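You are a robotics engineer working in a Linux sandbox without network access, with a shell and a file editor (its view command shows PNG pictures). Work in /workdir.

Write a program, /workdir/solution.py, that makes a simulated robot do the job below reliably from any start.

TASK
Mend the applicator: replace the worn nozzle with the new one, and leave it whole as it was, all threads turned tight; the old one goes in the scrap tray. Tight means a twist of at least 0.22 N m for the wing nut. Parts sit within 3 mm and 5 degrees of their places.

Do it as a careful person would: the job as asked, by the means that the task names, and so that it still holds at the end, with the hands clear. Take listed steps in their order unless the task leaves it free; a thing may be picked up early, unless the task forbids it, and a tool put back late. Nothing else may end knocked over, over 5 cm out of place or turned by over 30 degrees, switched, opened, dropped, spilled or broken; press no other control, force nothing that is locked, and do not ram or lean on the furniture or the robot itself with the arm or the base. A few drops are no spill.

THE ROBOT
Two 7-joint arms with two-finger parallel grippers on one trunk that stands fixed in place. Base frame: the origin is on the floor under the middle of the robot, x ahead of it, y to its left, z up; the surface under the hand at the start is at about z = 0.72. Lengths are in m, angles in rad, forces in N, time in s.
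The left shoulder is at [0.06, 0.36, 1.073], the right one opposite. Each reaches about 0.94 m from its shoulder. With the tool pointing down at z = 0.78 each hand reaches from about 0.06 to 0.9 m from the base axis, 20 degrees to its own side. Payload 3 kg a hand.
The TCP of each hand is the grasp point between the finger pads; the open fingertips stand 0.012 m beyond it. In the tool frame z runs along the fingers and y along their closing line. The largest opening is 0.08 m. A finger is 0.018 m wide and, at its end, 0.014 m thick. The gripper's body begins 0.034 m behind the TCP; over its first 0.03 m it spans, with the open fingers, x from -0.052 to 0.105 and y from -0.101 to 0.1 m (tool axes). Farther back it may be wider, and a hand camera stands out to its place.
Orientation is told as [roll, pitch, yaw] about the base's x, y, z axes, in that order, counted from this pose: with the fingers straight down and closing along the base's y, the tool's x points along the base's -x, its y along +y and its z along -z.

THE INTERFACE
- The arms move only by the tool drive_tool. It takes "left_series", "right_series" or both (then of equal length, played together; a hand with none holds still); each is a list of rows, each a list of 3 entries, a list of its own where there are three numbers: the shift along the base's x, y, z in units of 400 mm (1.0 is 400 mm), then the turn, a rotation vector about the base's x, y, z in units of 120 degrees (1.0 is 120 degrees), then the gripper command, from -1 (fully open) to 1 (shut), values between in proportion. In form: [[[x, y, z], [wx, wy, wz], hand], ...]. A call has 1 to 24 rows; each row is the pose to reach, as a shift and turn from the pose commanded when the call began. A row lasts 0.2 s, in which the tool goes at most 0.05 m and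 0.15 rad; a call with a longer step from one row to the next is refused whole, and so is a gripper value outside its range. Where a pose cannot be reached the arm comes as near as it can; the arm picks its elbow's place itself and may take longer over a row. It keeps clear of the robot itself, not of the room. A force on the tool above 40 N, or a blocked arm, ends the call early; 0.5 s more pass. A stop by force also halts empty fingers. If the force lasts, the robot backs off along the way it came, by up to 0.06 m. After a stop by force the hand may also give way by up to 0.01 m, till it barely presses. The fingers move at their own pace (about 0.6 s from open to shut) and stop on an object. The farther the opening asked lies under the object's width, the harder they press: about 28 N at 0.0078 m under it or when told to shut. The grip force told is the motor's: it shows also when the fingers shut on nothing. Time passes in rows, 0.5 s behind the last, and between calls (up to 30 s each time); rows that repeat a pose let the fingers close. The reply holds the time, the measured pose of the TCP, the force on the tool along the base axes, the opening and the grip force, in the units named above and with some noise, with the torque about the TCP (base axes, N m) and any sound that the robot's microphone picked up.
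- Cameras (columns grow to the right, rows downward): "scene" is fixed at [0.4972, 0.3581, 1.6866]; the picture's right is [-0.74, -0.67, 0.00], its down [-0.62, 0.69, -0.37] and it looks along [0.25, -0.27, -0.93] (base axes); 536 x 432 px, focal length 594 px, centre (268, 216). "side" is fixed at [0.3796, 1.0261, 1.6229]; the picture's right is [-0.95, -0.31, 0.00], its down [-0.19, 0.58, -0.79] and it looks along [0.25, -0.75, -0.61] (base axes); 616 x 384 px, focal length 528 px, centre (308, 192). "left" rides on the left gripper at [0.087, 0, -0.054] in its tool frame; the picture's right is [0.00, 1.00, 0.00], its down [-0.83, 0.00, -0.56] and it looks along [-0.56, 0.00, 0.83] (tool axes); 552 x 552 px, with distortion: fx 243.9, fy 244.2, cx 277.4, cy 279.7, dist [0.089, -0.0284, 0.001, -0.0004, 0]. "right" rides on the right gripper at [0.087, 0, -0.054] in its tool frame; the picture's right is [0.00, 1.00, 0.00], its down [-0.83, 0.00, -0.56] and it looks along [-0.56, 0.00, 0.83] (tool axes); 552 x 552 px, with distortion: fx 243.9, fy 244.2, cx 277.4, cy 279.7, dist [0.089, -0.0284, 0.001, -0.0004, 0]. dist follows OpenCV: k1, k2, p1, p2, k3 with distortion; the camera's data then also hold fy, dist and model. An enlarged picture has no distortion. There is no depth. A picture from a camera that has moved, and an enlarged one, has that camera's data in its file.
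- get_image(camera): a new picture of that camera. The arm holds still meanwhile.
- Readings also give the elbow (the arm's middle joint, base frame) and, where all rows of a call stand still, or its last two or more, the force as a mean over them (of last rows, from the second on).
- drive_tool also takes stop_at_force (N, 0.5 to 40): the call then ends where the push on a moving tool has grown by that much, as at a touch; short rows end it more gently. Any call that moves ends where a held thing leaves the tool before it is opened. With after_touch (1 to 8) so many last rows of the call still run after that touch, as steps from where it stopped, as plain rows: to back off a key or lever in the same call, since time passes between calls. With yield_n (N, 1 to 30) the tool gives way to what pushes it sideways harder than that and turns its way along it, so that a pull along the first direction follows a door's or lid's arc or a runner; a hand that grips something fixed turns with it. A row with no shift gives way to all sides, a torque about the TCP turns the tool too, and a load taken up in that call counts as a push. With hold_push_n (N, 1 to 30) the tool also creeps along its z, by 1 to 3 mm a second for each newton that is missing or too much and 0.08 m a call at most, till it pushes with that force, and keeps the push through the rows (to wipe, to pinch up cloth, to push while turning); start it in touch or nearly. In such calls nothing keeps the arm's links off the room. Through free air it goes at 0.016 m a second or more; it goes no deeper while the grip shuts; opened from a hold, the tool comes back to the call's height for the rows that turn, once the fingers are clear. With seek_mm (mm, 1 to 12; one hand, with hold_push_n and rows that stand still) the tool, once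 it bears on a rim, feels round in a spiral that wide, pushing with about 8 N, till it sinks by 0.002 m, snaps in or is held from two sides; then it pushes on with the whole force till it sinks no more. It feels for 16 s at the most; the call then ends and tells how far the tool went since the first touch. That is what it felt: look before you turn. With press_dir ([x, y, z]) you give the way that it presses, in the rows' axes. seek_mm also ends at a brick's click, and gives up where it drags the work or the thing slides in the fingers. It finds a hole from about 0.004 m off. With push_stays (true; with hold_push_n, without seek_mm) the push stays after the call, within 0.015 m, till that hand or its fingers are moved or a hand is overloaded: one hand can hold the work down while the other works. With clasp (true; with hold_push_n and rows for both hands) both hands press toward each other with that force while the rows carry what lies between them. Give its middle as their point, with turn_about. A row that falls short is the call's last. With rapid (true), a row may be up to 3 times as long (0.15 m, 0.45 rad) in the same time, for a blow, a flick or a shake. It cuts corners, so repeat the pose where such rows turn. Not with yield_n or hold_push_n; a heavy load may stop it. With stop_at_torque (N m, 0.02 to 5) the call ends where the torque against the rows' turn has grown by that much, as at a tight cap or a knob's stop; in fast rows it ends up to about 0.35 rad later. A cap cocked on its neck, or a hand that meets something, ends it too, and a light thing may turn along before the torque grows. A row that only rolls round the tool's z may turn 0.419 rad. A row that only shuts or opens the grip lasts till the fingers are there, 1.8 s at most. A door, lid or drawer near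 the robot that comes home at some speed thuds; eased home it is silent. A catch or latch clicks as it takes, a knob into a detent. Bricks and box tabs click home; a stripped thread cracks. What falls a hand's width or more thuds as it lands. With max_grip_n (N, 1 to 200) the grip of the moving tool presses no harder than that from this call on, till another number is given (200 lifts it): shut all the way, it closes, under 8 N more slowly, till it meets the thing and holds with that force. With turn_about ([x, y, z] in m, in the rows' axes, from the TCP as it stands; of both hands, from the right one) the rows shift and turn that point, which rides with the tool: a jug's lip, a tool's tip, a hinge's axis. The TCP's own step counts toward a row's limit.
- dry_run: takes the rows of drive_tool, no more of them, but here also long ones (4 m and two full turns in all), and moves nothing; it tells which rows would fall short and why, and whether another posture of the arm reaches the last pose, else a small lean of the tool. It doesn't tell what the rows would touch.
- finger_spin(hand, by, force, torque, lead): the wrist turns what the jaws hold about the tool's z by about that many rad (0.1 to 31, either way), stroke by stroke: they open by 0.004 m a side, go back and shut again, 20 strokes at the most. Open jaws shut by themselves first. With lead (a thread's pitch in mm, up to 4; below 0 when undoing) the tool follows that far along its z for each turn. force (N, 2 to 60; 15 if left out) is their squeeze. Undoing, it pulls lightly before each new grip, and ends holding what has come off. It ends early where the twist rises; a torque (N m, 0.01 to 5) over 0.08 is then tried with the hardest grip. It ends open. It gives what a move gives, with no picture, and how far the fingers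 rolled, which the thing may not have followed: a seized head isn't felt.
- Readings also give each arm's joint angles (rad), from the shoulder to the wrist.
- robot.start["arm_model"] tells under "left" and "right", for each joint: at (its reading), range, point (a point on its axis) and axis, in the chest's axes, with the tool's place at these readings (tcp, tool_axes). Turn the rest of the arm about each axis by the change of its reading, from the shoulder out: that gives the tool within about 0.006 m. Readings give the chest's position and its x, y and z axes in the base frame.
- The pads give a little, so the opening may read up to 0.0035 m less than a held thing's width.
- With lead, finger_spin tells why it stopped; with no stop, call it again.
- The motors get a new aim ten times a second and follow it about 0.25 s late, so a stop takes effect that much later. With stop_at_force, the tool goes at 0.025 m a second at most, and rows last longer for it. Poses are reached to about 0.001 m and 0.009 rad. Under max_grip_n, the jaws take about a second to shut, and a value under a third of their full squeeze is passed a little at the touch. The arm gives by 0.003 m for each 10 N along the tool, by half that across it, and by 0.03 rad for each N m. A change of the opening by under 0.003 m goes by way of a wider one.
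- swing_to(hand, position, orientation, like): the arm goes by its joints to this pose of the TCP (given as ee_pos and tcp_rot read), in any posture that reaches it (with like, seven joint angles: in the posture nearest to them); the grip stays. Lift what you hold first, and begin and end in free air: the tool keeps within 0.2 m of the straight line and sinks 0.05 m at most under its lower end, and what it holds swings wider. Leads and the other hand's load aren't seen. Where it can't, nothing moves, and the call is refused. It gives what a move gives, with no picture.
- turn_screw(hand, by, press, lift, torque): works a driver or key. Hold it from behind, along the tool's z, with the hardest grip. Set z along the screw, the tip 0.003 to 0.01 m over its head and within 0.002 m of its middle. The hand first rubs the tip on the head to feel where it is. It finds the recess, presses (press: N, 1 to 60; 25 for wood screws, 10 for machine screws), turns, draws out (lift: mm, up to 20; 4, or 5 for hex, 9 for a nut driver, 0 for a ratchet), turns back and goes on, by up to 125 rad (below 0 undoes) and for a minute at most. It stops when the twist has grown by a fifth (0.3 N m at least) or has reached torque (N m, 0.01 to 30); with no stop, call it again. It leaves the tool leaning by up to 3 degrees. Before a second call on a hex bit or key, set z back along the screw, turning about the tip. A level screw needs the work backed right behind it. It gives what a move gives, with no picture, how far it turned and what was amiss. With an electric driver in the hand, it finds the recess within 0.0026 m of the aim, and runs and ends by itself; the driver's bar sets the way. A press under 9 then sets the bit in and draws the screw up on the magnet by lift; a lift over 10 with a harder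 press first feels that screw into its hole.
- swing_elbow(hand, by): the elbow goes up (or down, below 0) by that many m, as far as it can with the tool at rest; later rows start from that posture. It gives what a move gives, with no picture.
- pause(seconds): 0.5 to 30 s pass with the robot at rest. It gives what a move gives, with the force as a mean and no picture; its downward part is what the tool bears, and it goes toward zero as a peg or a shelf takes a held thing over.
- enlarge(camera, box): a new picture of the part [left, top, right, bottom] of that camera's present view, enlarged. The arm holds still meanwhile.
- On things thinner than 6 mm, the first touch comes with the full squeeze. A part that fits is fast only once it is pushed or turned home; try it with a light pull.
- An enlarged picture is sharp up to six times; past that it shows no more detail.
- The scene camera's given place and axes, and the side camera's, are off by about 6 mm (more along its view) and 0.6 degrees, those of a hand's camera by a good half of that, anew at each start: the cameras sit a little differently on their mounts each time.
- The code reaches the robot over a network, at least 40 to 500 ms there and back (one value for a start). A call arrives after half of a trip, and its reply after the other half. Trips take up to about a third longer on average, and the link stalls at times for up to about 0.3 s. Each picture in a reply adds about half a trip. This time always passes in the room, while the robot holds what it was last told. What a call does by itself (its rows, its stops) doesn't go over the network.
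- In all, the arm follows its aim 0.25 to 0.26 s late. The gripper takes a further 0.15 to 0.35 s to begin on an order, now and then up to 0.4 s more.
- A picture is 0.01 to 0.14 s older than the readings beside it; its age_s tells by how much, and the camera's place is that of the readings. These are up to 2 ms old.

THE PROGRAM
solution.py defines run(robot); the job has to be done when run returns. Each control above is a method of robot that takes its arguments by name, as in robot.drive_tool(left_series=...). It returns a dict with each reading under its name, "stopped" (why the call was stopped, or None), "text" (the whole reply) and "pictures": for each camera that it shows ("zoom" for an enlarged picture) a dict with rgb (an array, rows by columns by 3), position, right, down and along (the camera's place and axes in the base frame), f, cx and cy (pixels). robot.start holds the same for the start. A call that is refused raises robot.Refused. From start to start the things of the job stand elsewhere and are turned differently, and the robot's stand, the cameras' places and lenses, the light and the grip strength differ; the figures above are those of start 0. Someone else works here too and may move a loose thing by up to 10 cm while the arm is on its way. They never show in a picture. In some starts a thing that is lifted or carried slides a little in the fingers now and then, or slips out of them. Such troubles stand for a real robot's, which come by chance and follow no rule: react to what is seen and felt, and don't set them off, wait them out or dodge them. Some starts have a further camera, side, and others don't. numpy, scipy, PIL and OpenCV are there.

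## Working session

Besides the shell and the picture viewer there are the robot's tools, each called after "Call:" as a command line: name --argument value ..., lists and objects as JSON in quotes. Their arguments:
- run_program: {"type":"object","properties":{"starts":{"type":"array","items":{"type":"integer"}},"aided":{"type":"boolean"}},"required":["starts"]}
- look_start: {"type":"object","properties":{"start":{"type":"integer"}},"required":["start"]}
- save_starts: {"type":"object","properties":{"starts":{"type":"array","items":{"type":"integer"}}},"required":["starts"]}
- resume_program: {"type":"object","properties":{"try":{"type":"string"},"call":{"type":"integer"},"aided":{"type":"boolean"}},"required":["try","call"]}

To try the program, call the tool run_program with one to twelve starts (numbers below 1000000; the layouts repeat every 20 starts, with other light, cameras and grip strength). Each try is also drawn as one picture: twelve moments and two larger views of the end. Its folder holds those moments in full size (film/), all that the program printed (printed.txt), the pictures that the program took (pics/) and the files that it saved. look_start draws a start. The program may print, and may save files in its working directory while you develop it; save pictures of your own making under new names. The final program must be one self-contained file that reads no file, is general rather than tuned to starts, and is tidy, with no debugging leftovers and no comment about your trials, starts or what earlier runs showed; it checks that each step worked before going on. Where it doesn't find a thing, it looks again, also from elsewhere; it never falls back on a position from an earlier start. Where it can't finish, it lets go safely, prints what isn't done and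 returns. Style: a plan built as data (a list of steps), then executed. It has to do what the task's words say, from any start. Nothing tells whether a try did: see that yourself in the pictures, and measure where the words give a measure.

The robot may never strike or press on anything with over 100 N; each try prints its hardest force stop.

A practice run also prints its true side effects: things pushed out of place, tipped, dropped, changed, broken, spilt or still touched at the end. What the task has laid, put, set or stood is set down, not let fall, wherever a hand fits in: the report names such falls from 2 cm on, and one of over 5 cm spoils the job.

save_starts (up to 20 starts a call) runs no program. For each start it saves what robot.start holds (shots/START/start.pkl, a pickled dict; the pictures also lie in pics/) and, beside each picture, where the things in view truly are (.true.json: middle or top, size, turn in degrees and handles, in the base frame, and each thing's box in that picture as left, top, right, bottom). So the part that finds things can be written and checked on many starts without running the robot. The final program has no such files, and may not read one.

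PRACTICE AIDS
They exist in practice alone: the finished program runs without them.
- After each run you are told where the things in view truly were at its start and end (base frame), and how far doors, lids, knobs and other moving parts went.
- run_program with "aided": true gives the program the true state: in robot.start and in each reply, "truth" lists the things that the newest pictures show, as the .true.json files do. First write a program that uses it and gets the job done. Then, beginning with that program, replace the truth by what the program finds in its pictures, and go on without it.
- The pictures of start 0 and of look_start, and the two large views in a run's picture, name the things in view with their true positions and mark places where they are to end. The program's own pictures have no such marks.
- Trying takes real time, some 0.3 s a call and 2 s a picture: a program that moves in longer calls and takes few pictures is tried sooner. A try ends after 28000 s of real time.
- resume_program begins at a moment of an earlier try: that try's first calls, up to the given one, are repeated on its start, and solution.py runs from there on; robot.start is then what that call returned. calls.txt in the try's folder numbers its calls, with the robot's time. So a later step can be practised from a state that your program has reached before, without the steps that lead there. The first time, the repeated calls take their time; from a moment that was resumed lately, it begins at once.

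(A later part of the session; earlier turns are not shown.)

Call:
run_program --starts '[101,102,103,105,106,108,110,112,114,116,117,119]' --aided false

```text
start 101: the program ran to its end; ended at 772 s after 376 calls; force stops 0; side effects: none; picture: runs/046_start101/film.png
truly, at the start (base frame, m): new nozzle middle [0.671, 0.253, 0.75], turned 94.0 degrees; clamp plate middle [0.735, 0.25, 0.794], turned -90.0 degrees; wing nut middle [0.735, 0.306, 0.813], turned -90.0 degrees; wing nut middle [0.735, 0.194, 0.813], turned -90.0 degrees; worn nozzle middle [0.735, 0.25, 0.803], turned -90.0 degrees; scrap top [0.718, -0.011, 0.724], turned -116.0 degrees; green plug middle [0.621, 0.395, 0.727], turned 1.0 degrees; blue plug middle [0.657, 0.455, 0.727], turned 1.0 degrees; red plug middle [0.693, 0.395, 0.727], turned 1.0 degrees
truly, at the end (base frame, m): new nozzle middle [0.736, 0.25, 0.803], turned 49.0 degrees; clamp plate middle [0.736, 0.249, 0.794], turned -90.0 degrees; wing nut middle [0.735, 0.306, 0.813], turned 62.0 degrees; wing nut middle [0.735, 0.194, 0.813], turned 19.0 degrees; worn nozzle middle [0.721, -0.013, 0.754], turned -76.0 degrees; scrap top [0.718, -0.011, 0.724], turned -116.0 degrees; red plug middle [0.693, 0.395, 0.727], turned 1.0 degrees; blue plug middle [0.657, 0.455, 0.727], turned 1.0 degrees; white plug middle [0.729, 0.455, 0.727], turned 1.0 degrees
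done: move the right arm out of the way
done: survey the bench
done: find room for the parts
done: unscrew the left nut and put it aside
done: unscrew the right nut and put it aside
done: put the clamp plate aside
done: put the worn nozzle in the scrap tray
done: fit the new nozzle
done: fit the clamp plate
done: start the left nut on its stud
done: run the left nut down
done: start the right nut on its stud
done: run the right nut down
the right nut is tight: it bore 0.81 N m (0.22 asked)
done: tighten the right nut
the left nut is tight: it bore 0.76 N m (0.22 asked)
done: tighten the left nut
the right nut is tight: it bore 0.77 N m (0.22 asked)
done: try the right nut again
the clamp plate sits 0.9 mm from its place and leans 0.2 degrees
the new nozzle sits 1.2 mm from its place and leans 0.7 degrees
the left nut sits 1.6 mm from its place and leans 2.0 degrees
the right nut sits 0.8 mm from its place and leans 1.1 degrees
done: inspect the applicator
done: look into the scrap tray

start 102: the program ran to its end; ended at 786 s after 351 calls; force stops 0; side effects: none; picture: runs/046_start102/film.png
truly, at the start (base frame, m): new nozzle middle [0.604, 0.245, 0.75], turned 86.0 degrees; clamp plate middle [0.735, 0.25, 0.794], turned -90.0 degrees; wing nut middle [0.735, 0.306, 0.813], turned -90.0 degrees; wing nut middle [0.735, 0.194, 0.813], turned -90.0 degrees; worn nozzle middle [0.735, 0.25, 0.803], turned -90.0 degrees; scrap top [0.615, -0.032, 0.724], turned -73.0 degrees; scrap tray middle [0.615, -0.032, 0.735], turned -73.0 degrees; green plug middle [0.621, 0.395, 0.727], turned 1.0 degrees; blue plug middle [0.657, 0.455, 0.727], turned 1.0 degrees; red plug middle [0.693, 0.395, 0.727], turned 1.0 degrees
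truly, at the end (base frame, m): new nozzle middle [0.735, 0.25, 0.803], turned 60.0 degrees; clamp plate middle [0.735, 0.249, 0.794], turned -90.0 degrees; wing nut middle [0.735, 0.306, 0.813], turned 62.0 degrees; wing nut middle [0.735, 0.194, 0.813], turned 25.0 degrees; worn nozzle middle [0.616, -0.033, 0.754], turned -75.0 degrees; scrap top [0.615, -0.032, 0.724], turned -73.0 degrees; green plug middle [0.621, 0.395, 0.727], turned 1.0 degrees; red plug middle [0.693, 0.395, 0.727], turned 1.0 degrees; blue plug middle [0.657, 0.455, 0.727], turned 1.0 degrees; white plug middle [0.729, 0.455, 0.727], turned 1.0 degrees
done: move the right arm out of the way
done: survey the bench
done: find room for the parts
done: unscrew the left nut and put it aside
done: unscrew the right nut and put it aside
done: put the clamp plate aside
done: put the worn nozzle in the scrap tray
done: fit the new nozzle
done: fit the clamp plate
done: start the left nut on its stud
done: run the left nut down
done: start the right nut on its stud
done: run the right nut down
the right nut is tight: it bore 0.78 N m (0.22 asked)
done: tighten the right nut
the left nut is tight: it bore 0.73 N m (0.22 asked)
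done: tighten the left nut
the right nut is tight: it bore 0.77 N m (0.22 asked)
done: try the right nut again
the clamp plate sits 0.4 mm from its place and leans 0.7 degrees
the new nozzle sits 0.9 mm from its place and leans 1.2 degrees
the left nut sits 0.3 mm from its place and leans 1.8 degrees
the right nut sits 1.1 mm from its place and leans 2.3 degrees
done: inspect the applicator
done: look into the scrap tray

start 103: the program ran to its end; ended at 770 s after 358 calls; force stops 0; side effects: none; picture: runs/046_start103/film.png
truly, at the start (base frame, m): new nozzle middle [0.599, 0.075, 0.75], turned -39.0 degrees; clamp plate middle [0.735, 0.2, 0.794], turned -90.0 degrees; wing nut middle [0.735, 0.256, 0.813], turned -90.0 degrees; wing nut middle [0.735, 0.144, 0.813], turned -90.0 degrees; worn nozzle middle [0.735, 0.2, 0.803], turned -90.0 degrees; scrap top [0.738, -0.128, 0.724], turned -78.0 degrees; scrap tray middle [0.738, -0.128, 0.735], turned -78.0 degrees; green plug middle [0.621, 0.345, 0.727], turned 1.0 degrees
truly, at the end (base frame, m): new nozzle middle [0.735, 0.2, 0.803], turned -55.0 degrees; clamp plate middle [0.736, 0.2, 0.794], turned -90.0 degrees; wing nut middle [0.735, 0.256, 0.813], turned 43.0 degrees; wing nut middle [0.735, 0.144, 0.813], turned 17.0 degrees; worn nozzle middle [0.739, -0.128, 0.754], turned -75.0 degrees; scrap top [0.738, -0.128, 0.724], turned -78.0 degrees; green plug middle [0.621, 0.345, 0.727], turned 1.0 degrees; blue plug middle [0.657, 0.405, 0.727], turned 1.0 degrees; red plug middle [0.693, 0.345, 0.727], turned 1.0 degrees; white plug middle [0.729, 0.405, 0.727], turned 1.0 degrees
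done: move the right arm out of the way
done: survey the bench
done: find room for the parts
done: unscrew the left nut and put it aside
done: unscrew the right nut and put it aside
done: put the clamp plate aside
done: put the worn nozzle in the scrap tray
done: fit the new nozzle
done: fit the clamp plate
done: start the left nut on its stud
done: run the left nut down
done: start the right nut on its stud
done: run the right nut down
the right nut is tight: it bore 0.71 N m (0.22 asked)
done: tighten the right nut
the left nut is tight: it bore 0.72 N m (0.22 asked)
done: tighten the left nut
the right nut is tight: it bore 0.82 N m (0.22 asked)
done: try the right nut again
the clamp plate sits 0.8 mm from its place and leans 0.2 degrees
the new nozzle sits 0.9 mm from its place and leans 0.4 degrees
the left nut sits 0.9 mm from its place and leans 1.0 degrees
the right nut sits 0.7 mm from its place and leans 0.4 degrees
done: inspect the applicator
done: look into the scrap tray

start 105: the program ran to its end; ended at 814 s after 351 calls; force stops 0; side effects: none; picture: runs/046_start105/film.png
truly, at the start (base frame, m): new nozzle middle [0.631, 0.017, 0.75], turned -139.0 degrees; clamp plate middle [0.735, 0.2, 0.794], turned -90.0 degrees; wing nut middle [0.735, 0.256, 0.813], turned -90.0 degrees; wing nut middle [0.735, 0.144, 0.813], turned -90.0 degrees; worn nozzle middle [0.735, 0.2, 0.803], turned -90.0 degrees; scrap top [0.667, -0.133, 0.724], turned -76.0 degrees; green plug middle [0.621, 0.345, 0.727], turned 1.0 degrees; blue plug middle [0.657, 0.405, 0.727], turned 1.0 degrees; red plug middle [0.693, 0.345, 0.727], turned 1.0 degrees; white plug middle [0.729, 0.405, 0.727], turned 1.0 degrees
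truly, at the end (base frame, m): new nozzle middle [0.735, 0.199, 0.803], turned -159.0 degrees; clamp plate middle [0.736, 0.199, 0.794], turned -90.0 degrees; wing nut middle [0.735, 0.256, 0.813], turned 58.0 degrees; wing nut middle [0.735, 0.144, 0.813], turned 27.0 degrees; worn nozzle middle [0.665, -0.132, 0.754], turned -90.0 degrees; scrap top [0.667, -0.133, 0.724], turned -76.0 degrees; green plug middle [0.621, 0.345, 0.727], turned 1.0 degrees; blue plug middle [0.657, 0.405, 0.727], turned 1.0 degrees; red plug middle [0.693, 0.345, 0.727], turned 1.0 degrees; white plug middle [0.729, 0.405, 0.727], turned 1.0 degrees
done: move the right arm out of the way
done: survey the bench
done: find room for the parts
done: unscrew the left nut and put it aside
done: unscrew the right nut and put it aside
done: put the clamp plate aside
done: put the worn nozzle in the scrap tray
done: fit the new nozzle
done: fit the clamp plate
done: start the left nut on its stud
done: run the left nut down
done: start the right nut on its stud
done: run the right nut down
the right nut is tight: it bore 0.73 N m (0.22 asked)
done: tighten the right nut
the left nut is tight: it bore 0.73 N m (0.22 asked)
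done: tighten the left nut
the right nut is tight: it bore 0.90 N m (0.22 asked)
done: try the right nut again
the clamp plate sits 0.6 mm from its place and leans 0.3 degrees
the new nozzle sits 0.4 mm from its place and leans 0.5 degrees
the left nut sits 1.2 mm from its place and leans 1.2 degrees
the right nut sits 1.0 mm from its place and leans 1.2 degrees
done: inspect the applicator
done: look into the scrap tray

start 106: the program ran to its end; ended at 866 s after 405 calls; force stops 0; side effects: none; picture: runs/046_start106/film.png
truly, at the start (base frame, m): new nozzle middle [0.656, 0.097, 0.75], turned 133.0 degrees; clamp plate middle [0.735, 0.15, 0.794], turned -90.0 degrees; wing nut middle [0.735, 0.206, 0.813], turned -90.0 degrees; wing nut middle [0.735, 0.094, 0.813], turned -90.0 degrees; worn nozzle middle [0.735, 0.15, 0.803], turned -90.0 degrees; scrap top [0.748, -0.143, 0.724], turned -132.0 degrees; green plug middle [0.621, 0.295, 0.727], turned 1.0 degrees; blue plug middle [0.657, 0.355, 0.727], turned 1.0 degrees; red plug middle [0.693, 0.295, 0.727], turned 1.0 degrees; white plug middle [0.729, 0.355, 0.727], turned 1.0 degrees; scrap tray middle [0.748, -0.143, 0.735], turned -132.0 degrees
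truly, at the end (base frame, m): new nozzle middle [0.735, 0.15, 0.803], turned 99.0 degrees; clamp plate middle [0.734, 0.15, 0.794], turned -90.0 degrees; wing nut middle [0.735, 0.206, 0.813], turned -116.0 degrees; wing nut middle [0.735, 0.094, 0.813], turned 8.0 degrees; worn nozzle middle [0.739, -0.137, 0.754], turned -60.0 degrees; scrap top [0.748, -0.143, 0.724], turned -132.0 degrees; green plug middle [0.621, 0.295, 0.727], turned 1.0 degrees; blue plug middle [0.657, 0.355, 0.727], turned 1.0 degrees; red plug middle [0.693, 0.295, 0.727], turned 1.0 degrees; white plug middle [0.729, 0.355, 0.727], turned 1.0 degrees
done: move the right arm out of the way
done: survey the bench
done: find room for the parts
done: unscrew the left nut and put it aside
done: unscrew the right nut and put it aside
put the clamp plate aside: a move was stopped (stopped in row 3 (left hand): the held thing left the tool; the commanded pose is now the measured one)
the clamp plate slipped out of the fingers
done: put the clamp plate aside
done: put the worn nozzle in the scrap tray
done: fit the new nozzle
done: fit the clamp plate
done: start the left nut on its stud
done: run the left nut down
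done: start the right nut on its stud
done: run the right nut down
the right nut is tight: it bore 0.76 N m (0.22 asked)
done: tighten the right nut
the left nut is tight: it bore 0.66 N m (0.22 asked)
done: tighten the left nut
the right nut is tight: it bore 0.72 N m (0.22 asked)
done: try the right nut again
the clamp plate sits 1.1 mm from its place and leans 0.2 degrees
the new nozzle sits 0.6 mm from its place and leans 0.5 degrees
the left nut sits 0.8 mm from its place and leans 0.5 degrees
the right nut sits 0.9 mm from its place and leans 0.5 degrees
done: inspect the applicator
done: look into the scrap tray

start 108: the program ran to its end; ended at 786 s after 355 calls; force stops 0; side effects: none; picture: runs/046_start108/film.png
truly, at the start (base frame, m): new nozzle middle [0.818, 0.065, 0.75], turned -74.0 degrees; clamp plate middle [0.735, 0.2, 0.794], turned -90.0 degrees; wing nut middle [0.735, 0.256, 0.813], turned -90.0 degrees; wing nut middle [0.735, 0.144, 0.813], turned -90.0 degrees; worn nozzle middle [0.735, 0.2, 0.803], turned -90.0 degrees; scrap top [0.789, -0.122, 0.724], turned -121.0 degrees; green plug middle [0.621, 0.345, 0.727], turned 1.0 degrees; blue plug middle [0.657, 0.405, 0.727], turned 1.0 degrees; red plug middle [0.693, 0.345, 0.727], turned 1.0 degrees; white plug middle [0.729, 0.405, 0.727], turned 1.0 degrees; scrap tray middle [0.789, -0.122, 0.735], turned -121.0 degrees
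truly, at the end (base frame, m): new nozzle middle [0.736, 0.2, 0.803], turned 76.0 degrees; clamp plate middle [0.736, 0.2, 0.794], turned -90.0 degrees; wing nut middle [0.735, 0.256, 0.813], turned 51.0 degrees; wing nut middle [0.735, 0.144, 0.813], turned 19.0 degrees; worn nozzle middle [0.771, -0.11, 0.754], turned -90.0 degrees; scrap top [0.789, -0.123, 0.724], turned -121.0 degrees; green plug middle [0.621, 0.345, 0.727], turned 1.0 degrees; blue plug middle [0.657, 0.405, 0.727], turned 1.0 degrees; red plug middle [0.693, 0.345, 0.727], turned 1.0 degrees; white plug middle [0.729, 0.405, 0.727], turned 1.0 degrees
done: move the right arm out of the way
done: survey the bench
done: find room for the parts
done: unscrew the left nut and put it aside
done: unscrew the right nut and put it aside
done: put the clamp plate aside
done: put the worn nozzle in the scrap tray
done: fit the new nozzle
done: fit the clamp plate
done: start the left nut on its stud
done: run the left nut down
done: start the right nut on its stud
done: run the right nut down
the right nut is tight: it bore 0.76 N m (0.22 asked)
done: tighten the right nut
the left nut is tight: it bore 0.66 N m (0.22 asked)
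done: tighten the left nut
the right nut is tight: it bore 0.81 N m (0.22 asked)
done: try the right nut again
the clamp plate sits 0.9 mm from its place and leans 0.2 degrees
the new nozzle sits 0.9 mm from its place and leans 0.4 degrees
the left nut sits 1.0 mm from its place and leans 1.1 degrees
the right nut sits 0.4 mm from its place and leans 0.5 degrees
done: inspect the applicator
done: look into the scrap tray

start 110: the program ran to its end; ended at 932 s after 365 calls; force stops 0; side effects: sh white lead b was pushed out of place; picture: runs/046_start110/film.png
truly, at the start (base frame, m): new nozzle middle [0.77, 0.322, 0.75], turned -6.0 degrees; clamp plate middle [0.735, 0.2, 0.794], turned -90.0 degrees; wing nut middle [0.735, 0.256, 0.813], turned -90.0 degrees; wing nut middle [0.735, 0.144, 0.813], turned -90.0 degrees; worn nozzle middle [0.735, 0.2, 0.803], turned -90.0 degrees; scrap top [0.752, -0.095, 0.724], turned -83.0 degrees; green plug middle [0.621, 0.345, 0.727], turned 1.0 degrees; blue plug middle [0.657, 0.405, 0.727], turned 1.0 degrees; red plug middle [0.693, 0.345, 0.727], turned 1.0 degrees; scrap tray middle [0.752, -0.095, 0.735], turned -83.0 degrees; white plug middle [0.729, 0.405, 0.727], turned 1.0 degrees
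truly, at the end (base frame, m): new nozzle middle [0.746, 0.35, 0.739], turned 73.0 degrees; clamp plate middle [0.631, 0.078, 0.726], turned -90.0 degrees; wing nut middle [0.63, 0.21, 0.733], turned -22.0 degrees; wing nut middle [0.73, 0.03, 0.733], turned 23.0 degrees; worn nozzle middle [0.753, -0.095, 0.754], turned -90.0 degrees; scrap top [0.752, -0.095, 0.724], turned -83.0 degrees; green plug middle [0.621, 0.345, 0.727], turned 1.0 degrees; blue plug middle [0.657, 0.405, 0.727], turned 0.0 degrees; red plug middle [0.693, 0.345, 0.727], turned 1.0 degrees; white plug middle [0.674, 0.41, 0.727], turned 177.0 degrees
done: move the right arm out of the way
done: survey the bench
done: find room for the parts
done: unscrew the left nut and put it aside
done: unscrew the right nut and put it aside
done: put the clamp plate aside
done: put the worn nozzle in the scrap tray
fit the new nozzle: the new nozzle lies where the hand cannot get at it
fit the new nozzle: the new nozzle lies where the hand cannot get at it
fit the new nozzle: the new nozzle lies where the hand cannot get at it
fit the new nozzle: the new nozzle lies where the hand cannot get at it
fit the new nozzle: the new nozzle lies where the hand cannot get at it
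fit the new nozzle: the new nozzle lies where the hand cannot get at it
fit the new nozzle: the new nozzle lies where the hand cannot get at it
NOT DONE: fit the new nozzle; fit the clamp plate; start the left nut on its stud; run the left nut down; start the right nut on its stud; run the right nut down; tighten the right nut; tighten the left nut; try the right nut again; inspect the applicator; look into the scrap tray

start 112: the program ran to its end; ended at 814 s after 362 calls; force stops 0; side effects: none; picture: runs/046_start112/film.png
truly, at the start (base frame, m): new nozzle middle [0.609, 0.123, 0.75], turned 159.0 degrees; clamp plate middle [0.735, 0.2, 0.794], turned -90.0 degrees; wing nut middle [0.735, 0.256, 0.813], turned -90.0 degrees; wing nut middle [0.735, 0.144, 0.813], turned -90.0 degrees; worn nozzle middle [0.735, 0.2, 0.803], turned -90.0 degrees; scrap top [0.67, -0.148, 0.724], turned -94.0 degrees; scrap tray middle [0.67, -0.148, 0.735], turned -94.0 degrees; green plug middle [0.621, 0.345, 0.727], turned 1.0 degrees; blue plug middle [0.657, 0.405, 0.727], turned 1.0 degrees; red plug middle [0.693, 0.345, 0.727], turned 1.0 degrees; white plug middle [0.729, 0.405, 0.727], turned 1.0 degrees
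truly, at the end (base frame, m): new nozzle middle [0.735, 0.199, 0.803], turned 146.0 degrees; clamp plate middle [0.736, 0.199, 0.794], turned -90.0 degrees; wing nut middle [0.735, 0.256, 0.813], turned -131.0 degrees; wing nut middle [0.735, 0.144, 0.813], turned 18.0 degrees; worn nozzle middle [0.67, -0.148, 0.754], turned -90.0 degrees; scrap top [0.67, -0.148, 0.724], turned -94.0 degrees; green plug middle [0.621, 0.345, 0.727], turned 1.0 degrees; blue plug middle [0.657, 0.405, 0.727], turned 1.0 degrees; red plug middle [0.693, 0.345, 0.727], turned 1.0 degrees; white plug middle [0.729, 0.405, 0.727], turned 1.0 degrees
done: move the right arm out of the way
done: survey the bench
done: find room for the parts
done: unscrew the left nut and put it aside
done: unscrew the right nut and put it aside
done: put the clamp plate aside
done: put the worn nozzle in the scrap tray
done: fit the new nozzle
done: fit the clamp plate
done: start the left nut on its stud
done: run the left nut down
done: start the right nut on its stud
done: run the right nut down
the right nut is tight: it bore 0.66 N m (0.22 asked)
done: tighten the right nut
the left nut is tight: it bore 0.81 N m (0.22 asked)
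done: tighten the left nut
the right nut is tight: it bore 1.19 N m (0.22 asked)
done: try the right nut again
the clamp plate sits 1.0 mm from its place and leans 0.1 degrees
the new nozzle sits 1.6 mm from its place and leans 0.8 degrees
the left nut sits 0.5 mm from its place and leans 1.0 degrees
the right nut sits 0.9 mm from its place and leans 0.7 degrees
done: inspect the applicator
done: look into the scrap tray

start 114: the program ran to its end; ended at 811 s after 380 calls; force stops 0; side effects: none; picture: runs/046_start114/film.png
truly, at the start (base frame, m): new nozzle middle [0.631, -0.008, 0.75], turned -44.0 degrees; clamp plate middle [0.735, 0.2, 0.794], turned -90.0 degrees; wing nut middle [0.735, 0.256, 0.813], turned -90.0 degrees; wing nut middle [0.735, 0.144, 0.813], turned -90.0 degrees; worn nozzle middle [0.735, 0.2, 0.803], turned -90.0 degrees; scrap top [0.822, -0.072, 0.724], turned -78.0 degrees; scrap tray middle [0.822, -0.072, 0.735], turned -78.0 degrees; green plug middle [0.621, 0.345, 0.727], turned 1.0 degrees; blue plug middle [0.657, 0.405, 0.727], turned 1.0 degrees; red plug middle [0.693, 0.345, 0.727], turned 1.0 degrees; white plug middle [0.729, 0.405, 0.727], turned 1.0 degrees
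truly, at the end (base frame, m): new nozzle middle [0.735, 0.199, 0.803], turned -60.0 degrees; clamp plate middle [0.735, 0.199, 0.794], turned -90.0 degrees; wing nut middle [0.735, 0.256, 0.813], turned 39.0 degrees; wing nut middle [0.735, 0.144, 0.813], turned 19.0 degrees; worn nozzle middle [0.803, -0.059, 0.754], turned -75.0 degrees; scrap top [0.822, -0.072, 0.724], turned -78.0 degrees; green plug middle [0.621, 0.345, 0.727], turned 1.0 degrees; blue plug middle [0.657, 0.405, 0.727], turned 1.0 degrees; red plug middle [0.693, 0.345, 0.727], turned 1.0 degrees; white plug middle [0.729, 0.405, 0.727], turned 1.0 degrees
done: move the right arm out of the way
done: survey the bench
done: find room for the parts
done: unscrew the left nut and put it aside
done: unscrew the right nut and put it aside
done: put the clamp plate aside
done: put the worn nozzle in the scrap tray
done: fit the new nozzle
done: fit the clamp plate
done: start the left nut on its stud
done: run the left nut down
done: start the right nut on its stud
done: run the right nut down
the right nut is tight: it bore 0.83 N m (0.22 asked)
done: tighten the right nut
the left nut is tight: it bore 0.70 N m (0.22 asked)
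done: tighten the left nut
the right nut is tight: it bore 1.11 N m (0.22 asked)
done: try the right nut again
the clamp plate sits 0.9 mm from its place and leans 0.1 degrees
the new nozzle sits 1.1 mm from its place and leans 0.5 degrees
the left nut sits 0.3 mm from its place and leans 1.0 degrees
the right nut sits 0.9 mm from its place and leans 0.9 degrees
done: inspect the applicator
done: look into the scrap tray

start 116: the program ran to its end; ended at 814 s after 377 calls; force stops 0; side effects: none; picture: runs/046_start116/film.png
truly, at the start (base frame, m): new nozzle middle [0.792, -0.027, 0.75], turned -123.0 degrees; clamp plate middle [0.735, 0.2, 0.794], turned -90.0 degrees; wing nut middle [0.735, 0.256, 0.813], turned -90.0 degrees; wing nut middle [0.735, 0.144, 0.813], turned -90.0 degrees; worn nozzle middle [0.735, 0.2, 0.803], turned -90.0 degrees; scrap top [0.64, -0.127, 0.724], turned -78.0 degrees; scrap tray middle [0.64, -0.127, 0.735], turned -78.0 degrees; green plug middle [0.621, 0.345, 0.727], turned 1.0 degrees; blue plug middle [0.657, 0.405, 0.727], turned 1.0 degrees; red plug middle [0.693, 0.345, 0.727], turned 1.0 degrees
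truly, at the end (base frame, m): new nozzle middle [0.735, 0.2, 0.803], turned -144.0 degrees; clamp plate middle [0.735, 0.199, 0.794], turned -90.0 degrees; wing nut middle [0.735, 0.256, 0.813], turned 52.0 degrees; wing nut middle [0.735, 0.144, 0.813], turned 22.0 degrees; worn nozzle middle [0.641, -0.128, 0.754], turned -90.0 degrees; scrap top [0.64, -0.127, 0.724], turned -78.0 degrees; green plug middle [0.621, 0.345, 0.727], turned 1.0 degrees; blue plug middle [0.657, 0.405, 0.727], turned 1.0 degrees; red plug middle [0.693, 0.345, 0.727], turned 1.0 degrees; white plug middle [0.729, 0.405, 0.727], turned 1.0 degrees
done: move the right arm out of the way
done: survey the bench
done: find room for the parts
done: unscrew the left nut and put it aside
done: unscrew the right nut and put it aside
done: put the clamp plate aside
done: put the worn nozzle in the scrap tray
done: fit the new nozzle
done: fit the clamp plate
done: start the left nut on its stud
done: run the left nut down
done: start the right nut on its stud
done: run the right nut down
the right nut is tight: it bore 0.73 N m (0.22 asked)
done: tighten the right nut
the left nut is tight: it bore 0.72 N m (0.22 asked)
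done: tighten the left nut
the right nut is tight: it bore 0.79 N m (0.22 asked)
done: try the right nut again
the clamp plate sits 0.8 mm from its place and leans 0.2 degrees
the new nozzle sits 0.9 mm from its place and leans 0.5 degrees
the left nut sits 0.2 mm from its place and leans 1.4 degrees
the right nut sits 0.7 mm from its place and leans 1.4 degrees
done: inspect the applicator
done: look into the scrap tray

start 117: the program ran to its end; ended at 987 s after 422 calls; force stops 0; side effects: none; picture: runs/046_start117/film.png
truly, at the start (base frame, m): new nozzle middle [0.611, 0.075, 0.75], turned -125.0 degrees; clamp plate middle [0.735, 0.2, 0.794], turned -90.0 degrees; wing nut middle [0.735, 0.256, 0.813], turned -90.0 degrees; wing nut middle [0.735, 0.144, 0.813], turned -90.0 degrees; worn nozzle middle [0.735, 0.2, 0.803], turned -90.0 degrees; scrap top [0.715, -0.156, 0.724], turned -90.0 degrees; green plug middle [0.621, 0.345, 0.727], turned 1.0 degrees; blue plug middle [0.657, 0.405, 0.727], turned 1.0 degrees; red plug middle [0.693, 0.345, 0.727], turned 1.0 degrees; white plug middle [0.729, 0.405, 0.727], turned 1.0 degrees
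truly, at the end (base frame, m): new nozzle middle [0.736, 0.2, 0.803], turned -139.0 degrees; clamp plate middle [0.736, 0.2, 0.794], turned -90.0 degrees; wing nut middle [0.735, 0.256, 0.813], turned 49.0 degrees; wing nut middle [0.735, 0.144, 0.813], turned -154.0 degrees; worn nozzle middle [0.717, -0.155, 0.754], turned -90.0 degrees; scrap top [0.715, -0.156, 0.724], turned -90.0 degrees; green plug middle [0.621, 0.345, 0.727], turned 1.0 degrees; blue plug middle [0.657, 0.405, 0.727], turned 1.0 degrees; red plug middle [0.693, 0.345, 0.727], turned 1.0 degrees; white plug middle [0.729, 0.405, 0.727], turned 1.0 degrees
done: move the right arm out of the way
done: survey the bench
done: find room for the parts
done: unscrew the left nut and put it aside
done: unscrew the right nut and put it aside
done: put the clamp plate aside
done: put the worn nozzle in the scrap tray
done: fit the new nozzle
done: fit the clamp plate
done: start the left nut on its stud
done: run the left nut down
start the right nut on its stud: the right nut slipped out of the fingers
done: start the right nut on its stud
done: run the right nut down
the right nut is tight: it bore 0.68 N m (0.22 asked)
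done: tighten the right nut
the left nut is tight: it bore 0.68 N m (0.22 asked)
done: tighten the left nut
the right nut is tight: it bore 0.75 N m (0.22 asked)
done: try the right nut again
the clamp plate sits 0.9 mm from its place and leans 0.1 degrees
the new nozzle sits 0.9 mm from its place and leans 0.3 degrees
the left nut sits 1.5 mm from its place and leans 1.6 degrees
the right nut sits 0.5 mm from its place and leans 0.8 degrees
done: inspect the applicator
done: look into the scrap tray

start 119: the program ran to its end; ended at 917 s after 372 calls; force stops 0; side effects: none; picture: runs/046_start119/film.png
truly, at the start (base frame, m): new nozzle middle [0.638, 0.048, 0.75], turned -44.0 degrees; clamp plate middle [0.735, 0.2, 0.794], turned -90.0 degrees; wing nut middle [0.735, 0.256, 0.813], turned -90.0 degrees; wing nut middle [0.735, 0.144, 0.813], turned -90.0 degrees; worn nozzle middle [0.735, 0.2, 0.803], turned -90.0 degrees; scrap top [0.674, -0.118, 0.724], turned 69.0 degrees; green plug middle [0.621, 0.345, 0.727], turned 1.0 degrees; red plug middle [0.693, 0.345, 0.727], turned 1.0 degrees; blue plug middle [0.657, 0.405, 0.727], turned 1.0 degrees; white plug middle [0.729, 0.405, 0.727], turned 1.0 degrees; scrap tray middle [0.674, -0.118, 0.735], turned 69.0 degrees
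truly, at the end (base frame, m): new nozzle middle [0.735, 0.2, 0.803], turned -61.0 degrees; clamp plate middle [0.734, 0.2, 0.794], turned -90.0 degrees; wing nut middle [0.735, 0.256, 0.813], turned 55.0 degrees; wing nut middle [0.735, 0.144, 0.813], turned 21.0 degrees; worn nozzle middle [0.666, -0.111, 0.754], turned -105.0 degrees; scrap top [0.674, -0.118, 0.724], turned 69.0 degrees; green plug middle [0.621, 0.345, 0.727], turned 1.0 degrees; blue plug middle [0.657, 0.405, 0.727], turned 1.0 degrees; red plug middle [0.693, 0.345, 0.727], turned 1.0 degrees; white plug middle [0.729, 0.405, 0.727], turned 1.0 degrees
done: move the right arm out of the way
done: survey the bench
done: find room for the parts
done: unscrew the left nut and put it aside
done: unscrew the right nut and put it aside
done: put the clamp plate aside
done: put the worn nozzle in the scrap tray
done: fit the new nozzle
done: fit the clamp plate
done: start the left nut on its stud
done: run the left nut down
done: start the right nut on its stud
done: run the right nut down
the right nut is tight: it bore 0.78 N m (0.22 asked)
done: tighten the right nut
the left nut is tight: it bore 0.74 N m (0.22 asked)
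done: tighten the left nut
the right nut is tight: it bore 1.04 N m (0.22 asked)
done: try the right nut again
the clamp plate sits 0.8 mm from its place and leans 0.2 degrees
the new nozzle sits 1.1 mm from its place and leans 0.7 degrees
the left nut sits 0.4 mm from its place and leans 0.6 degrees
the right nut sits 0.9 mm from its place and leans 1.0 degrees
done: inspect the applicator
done: look into the scrap tray
```

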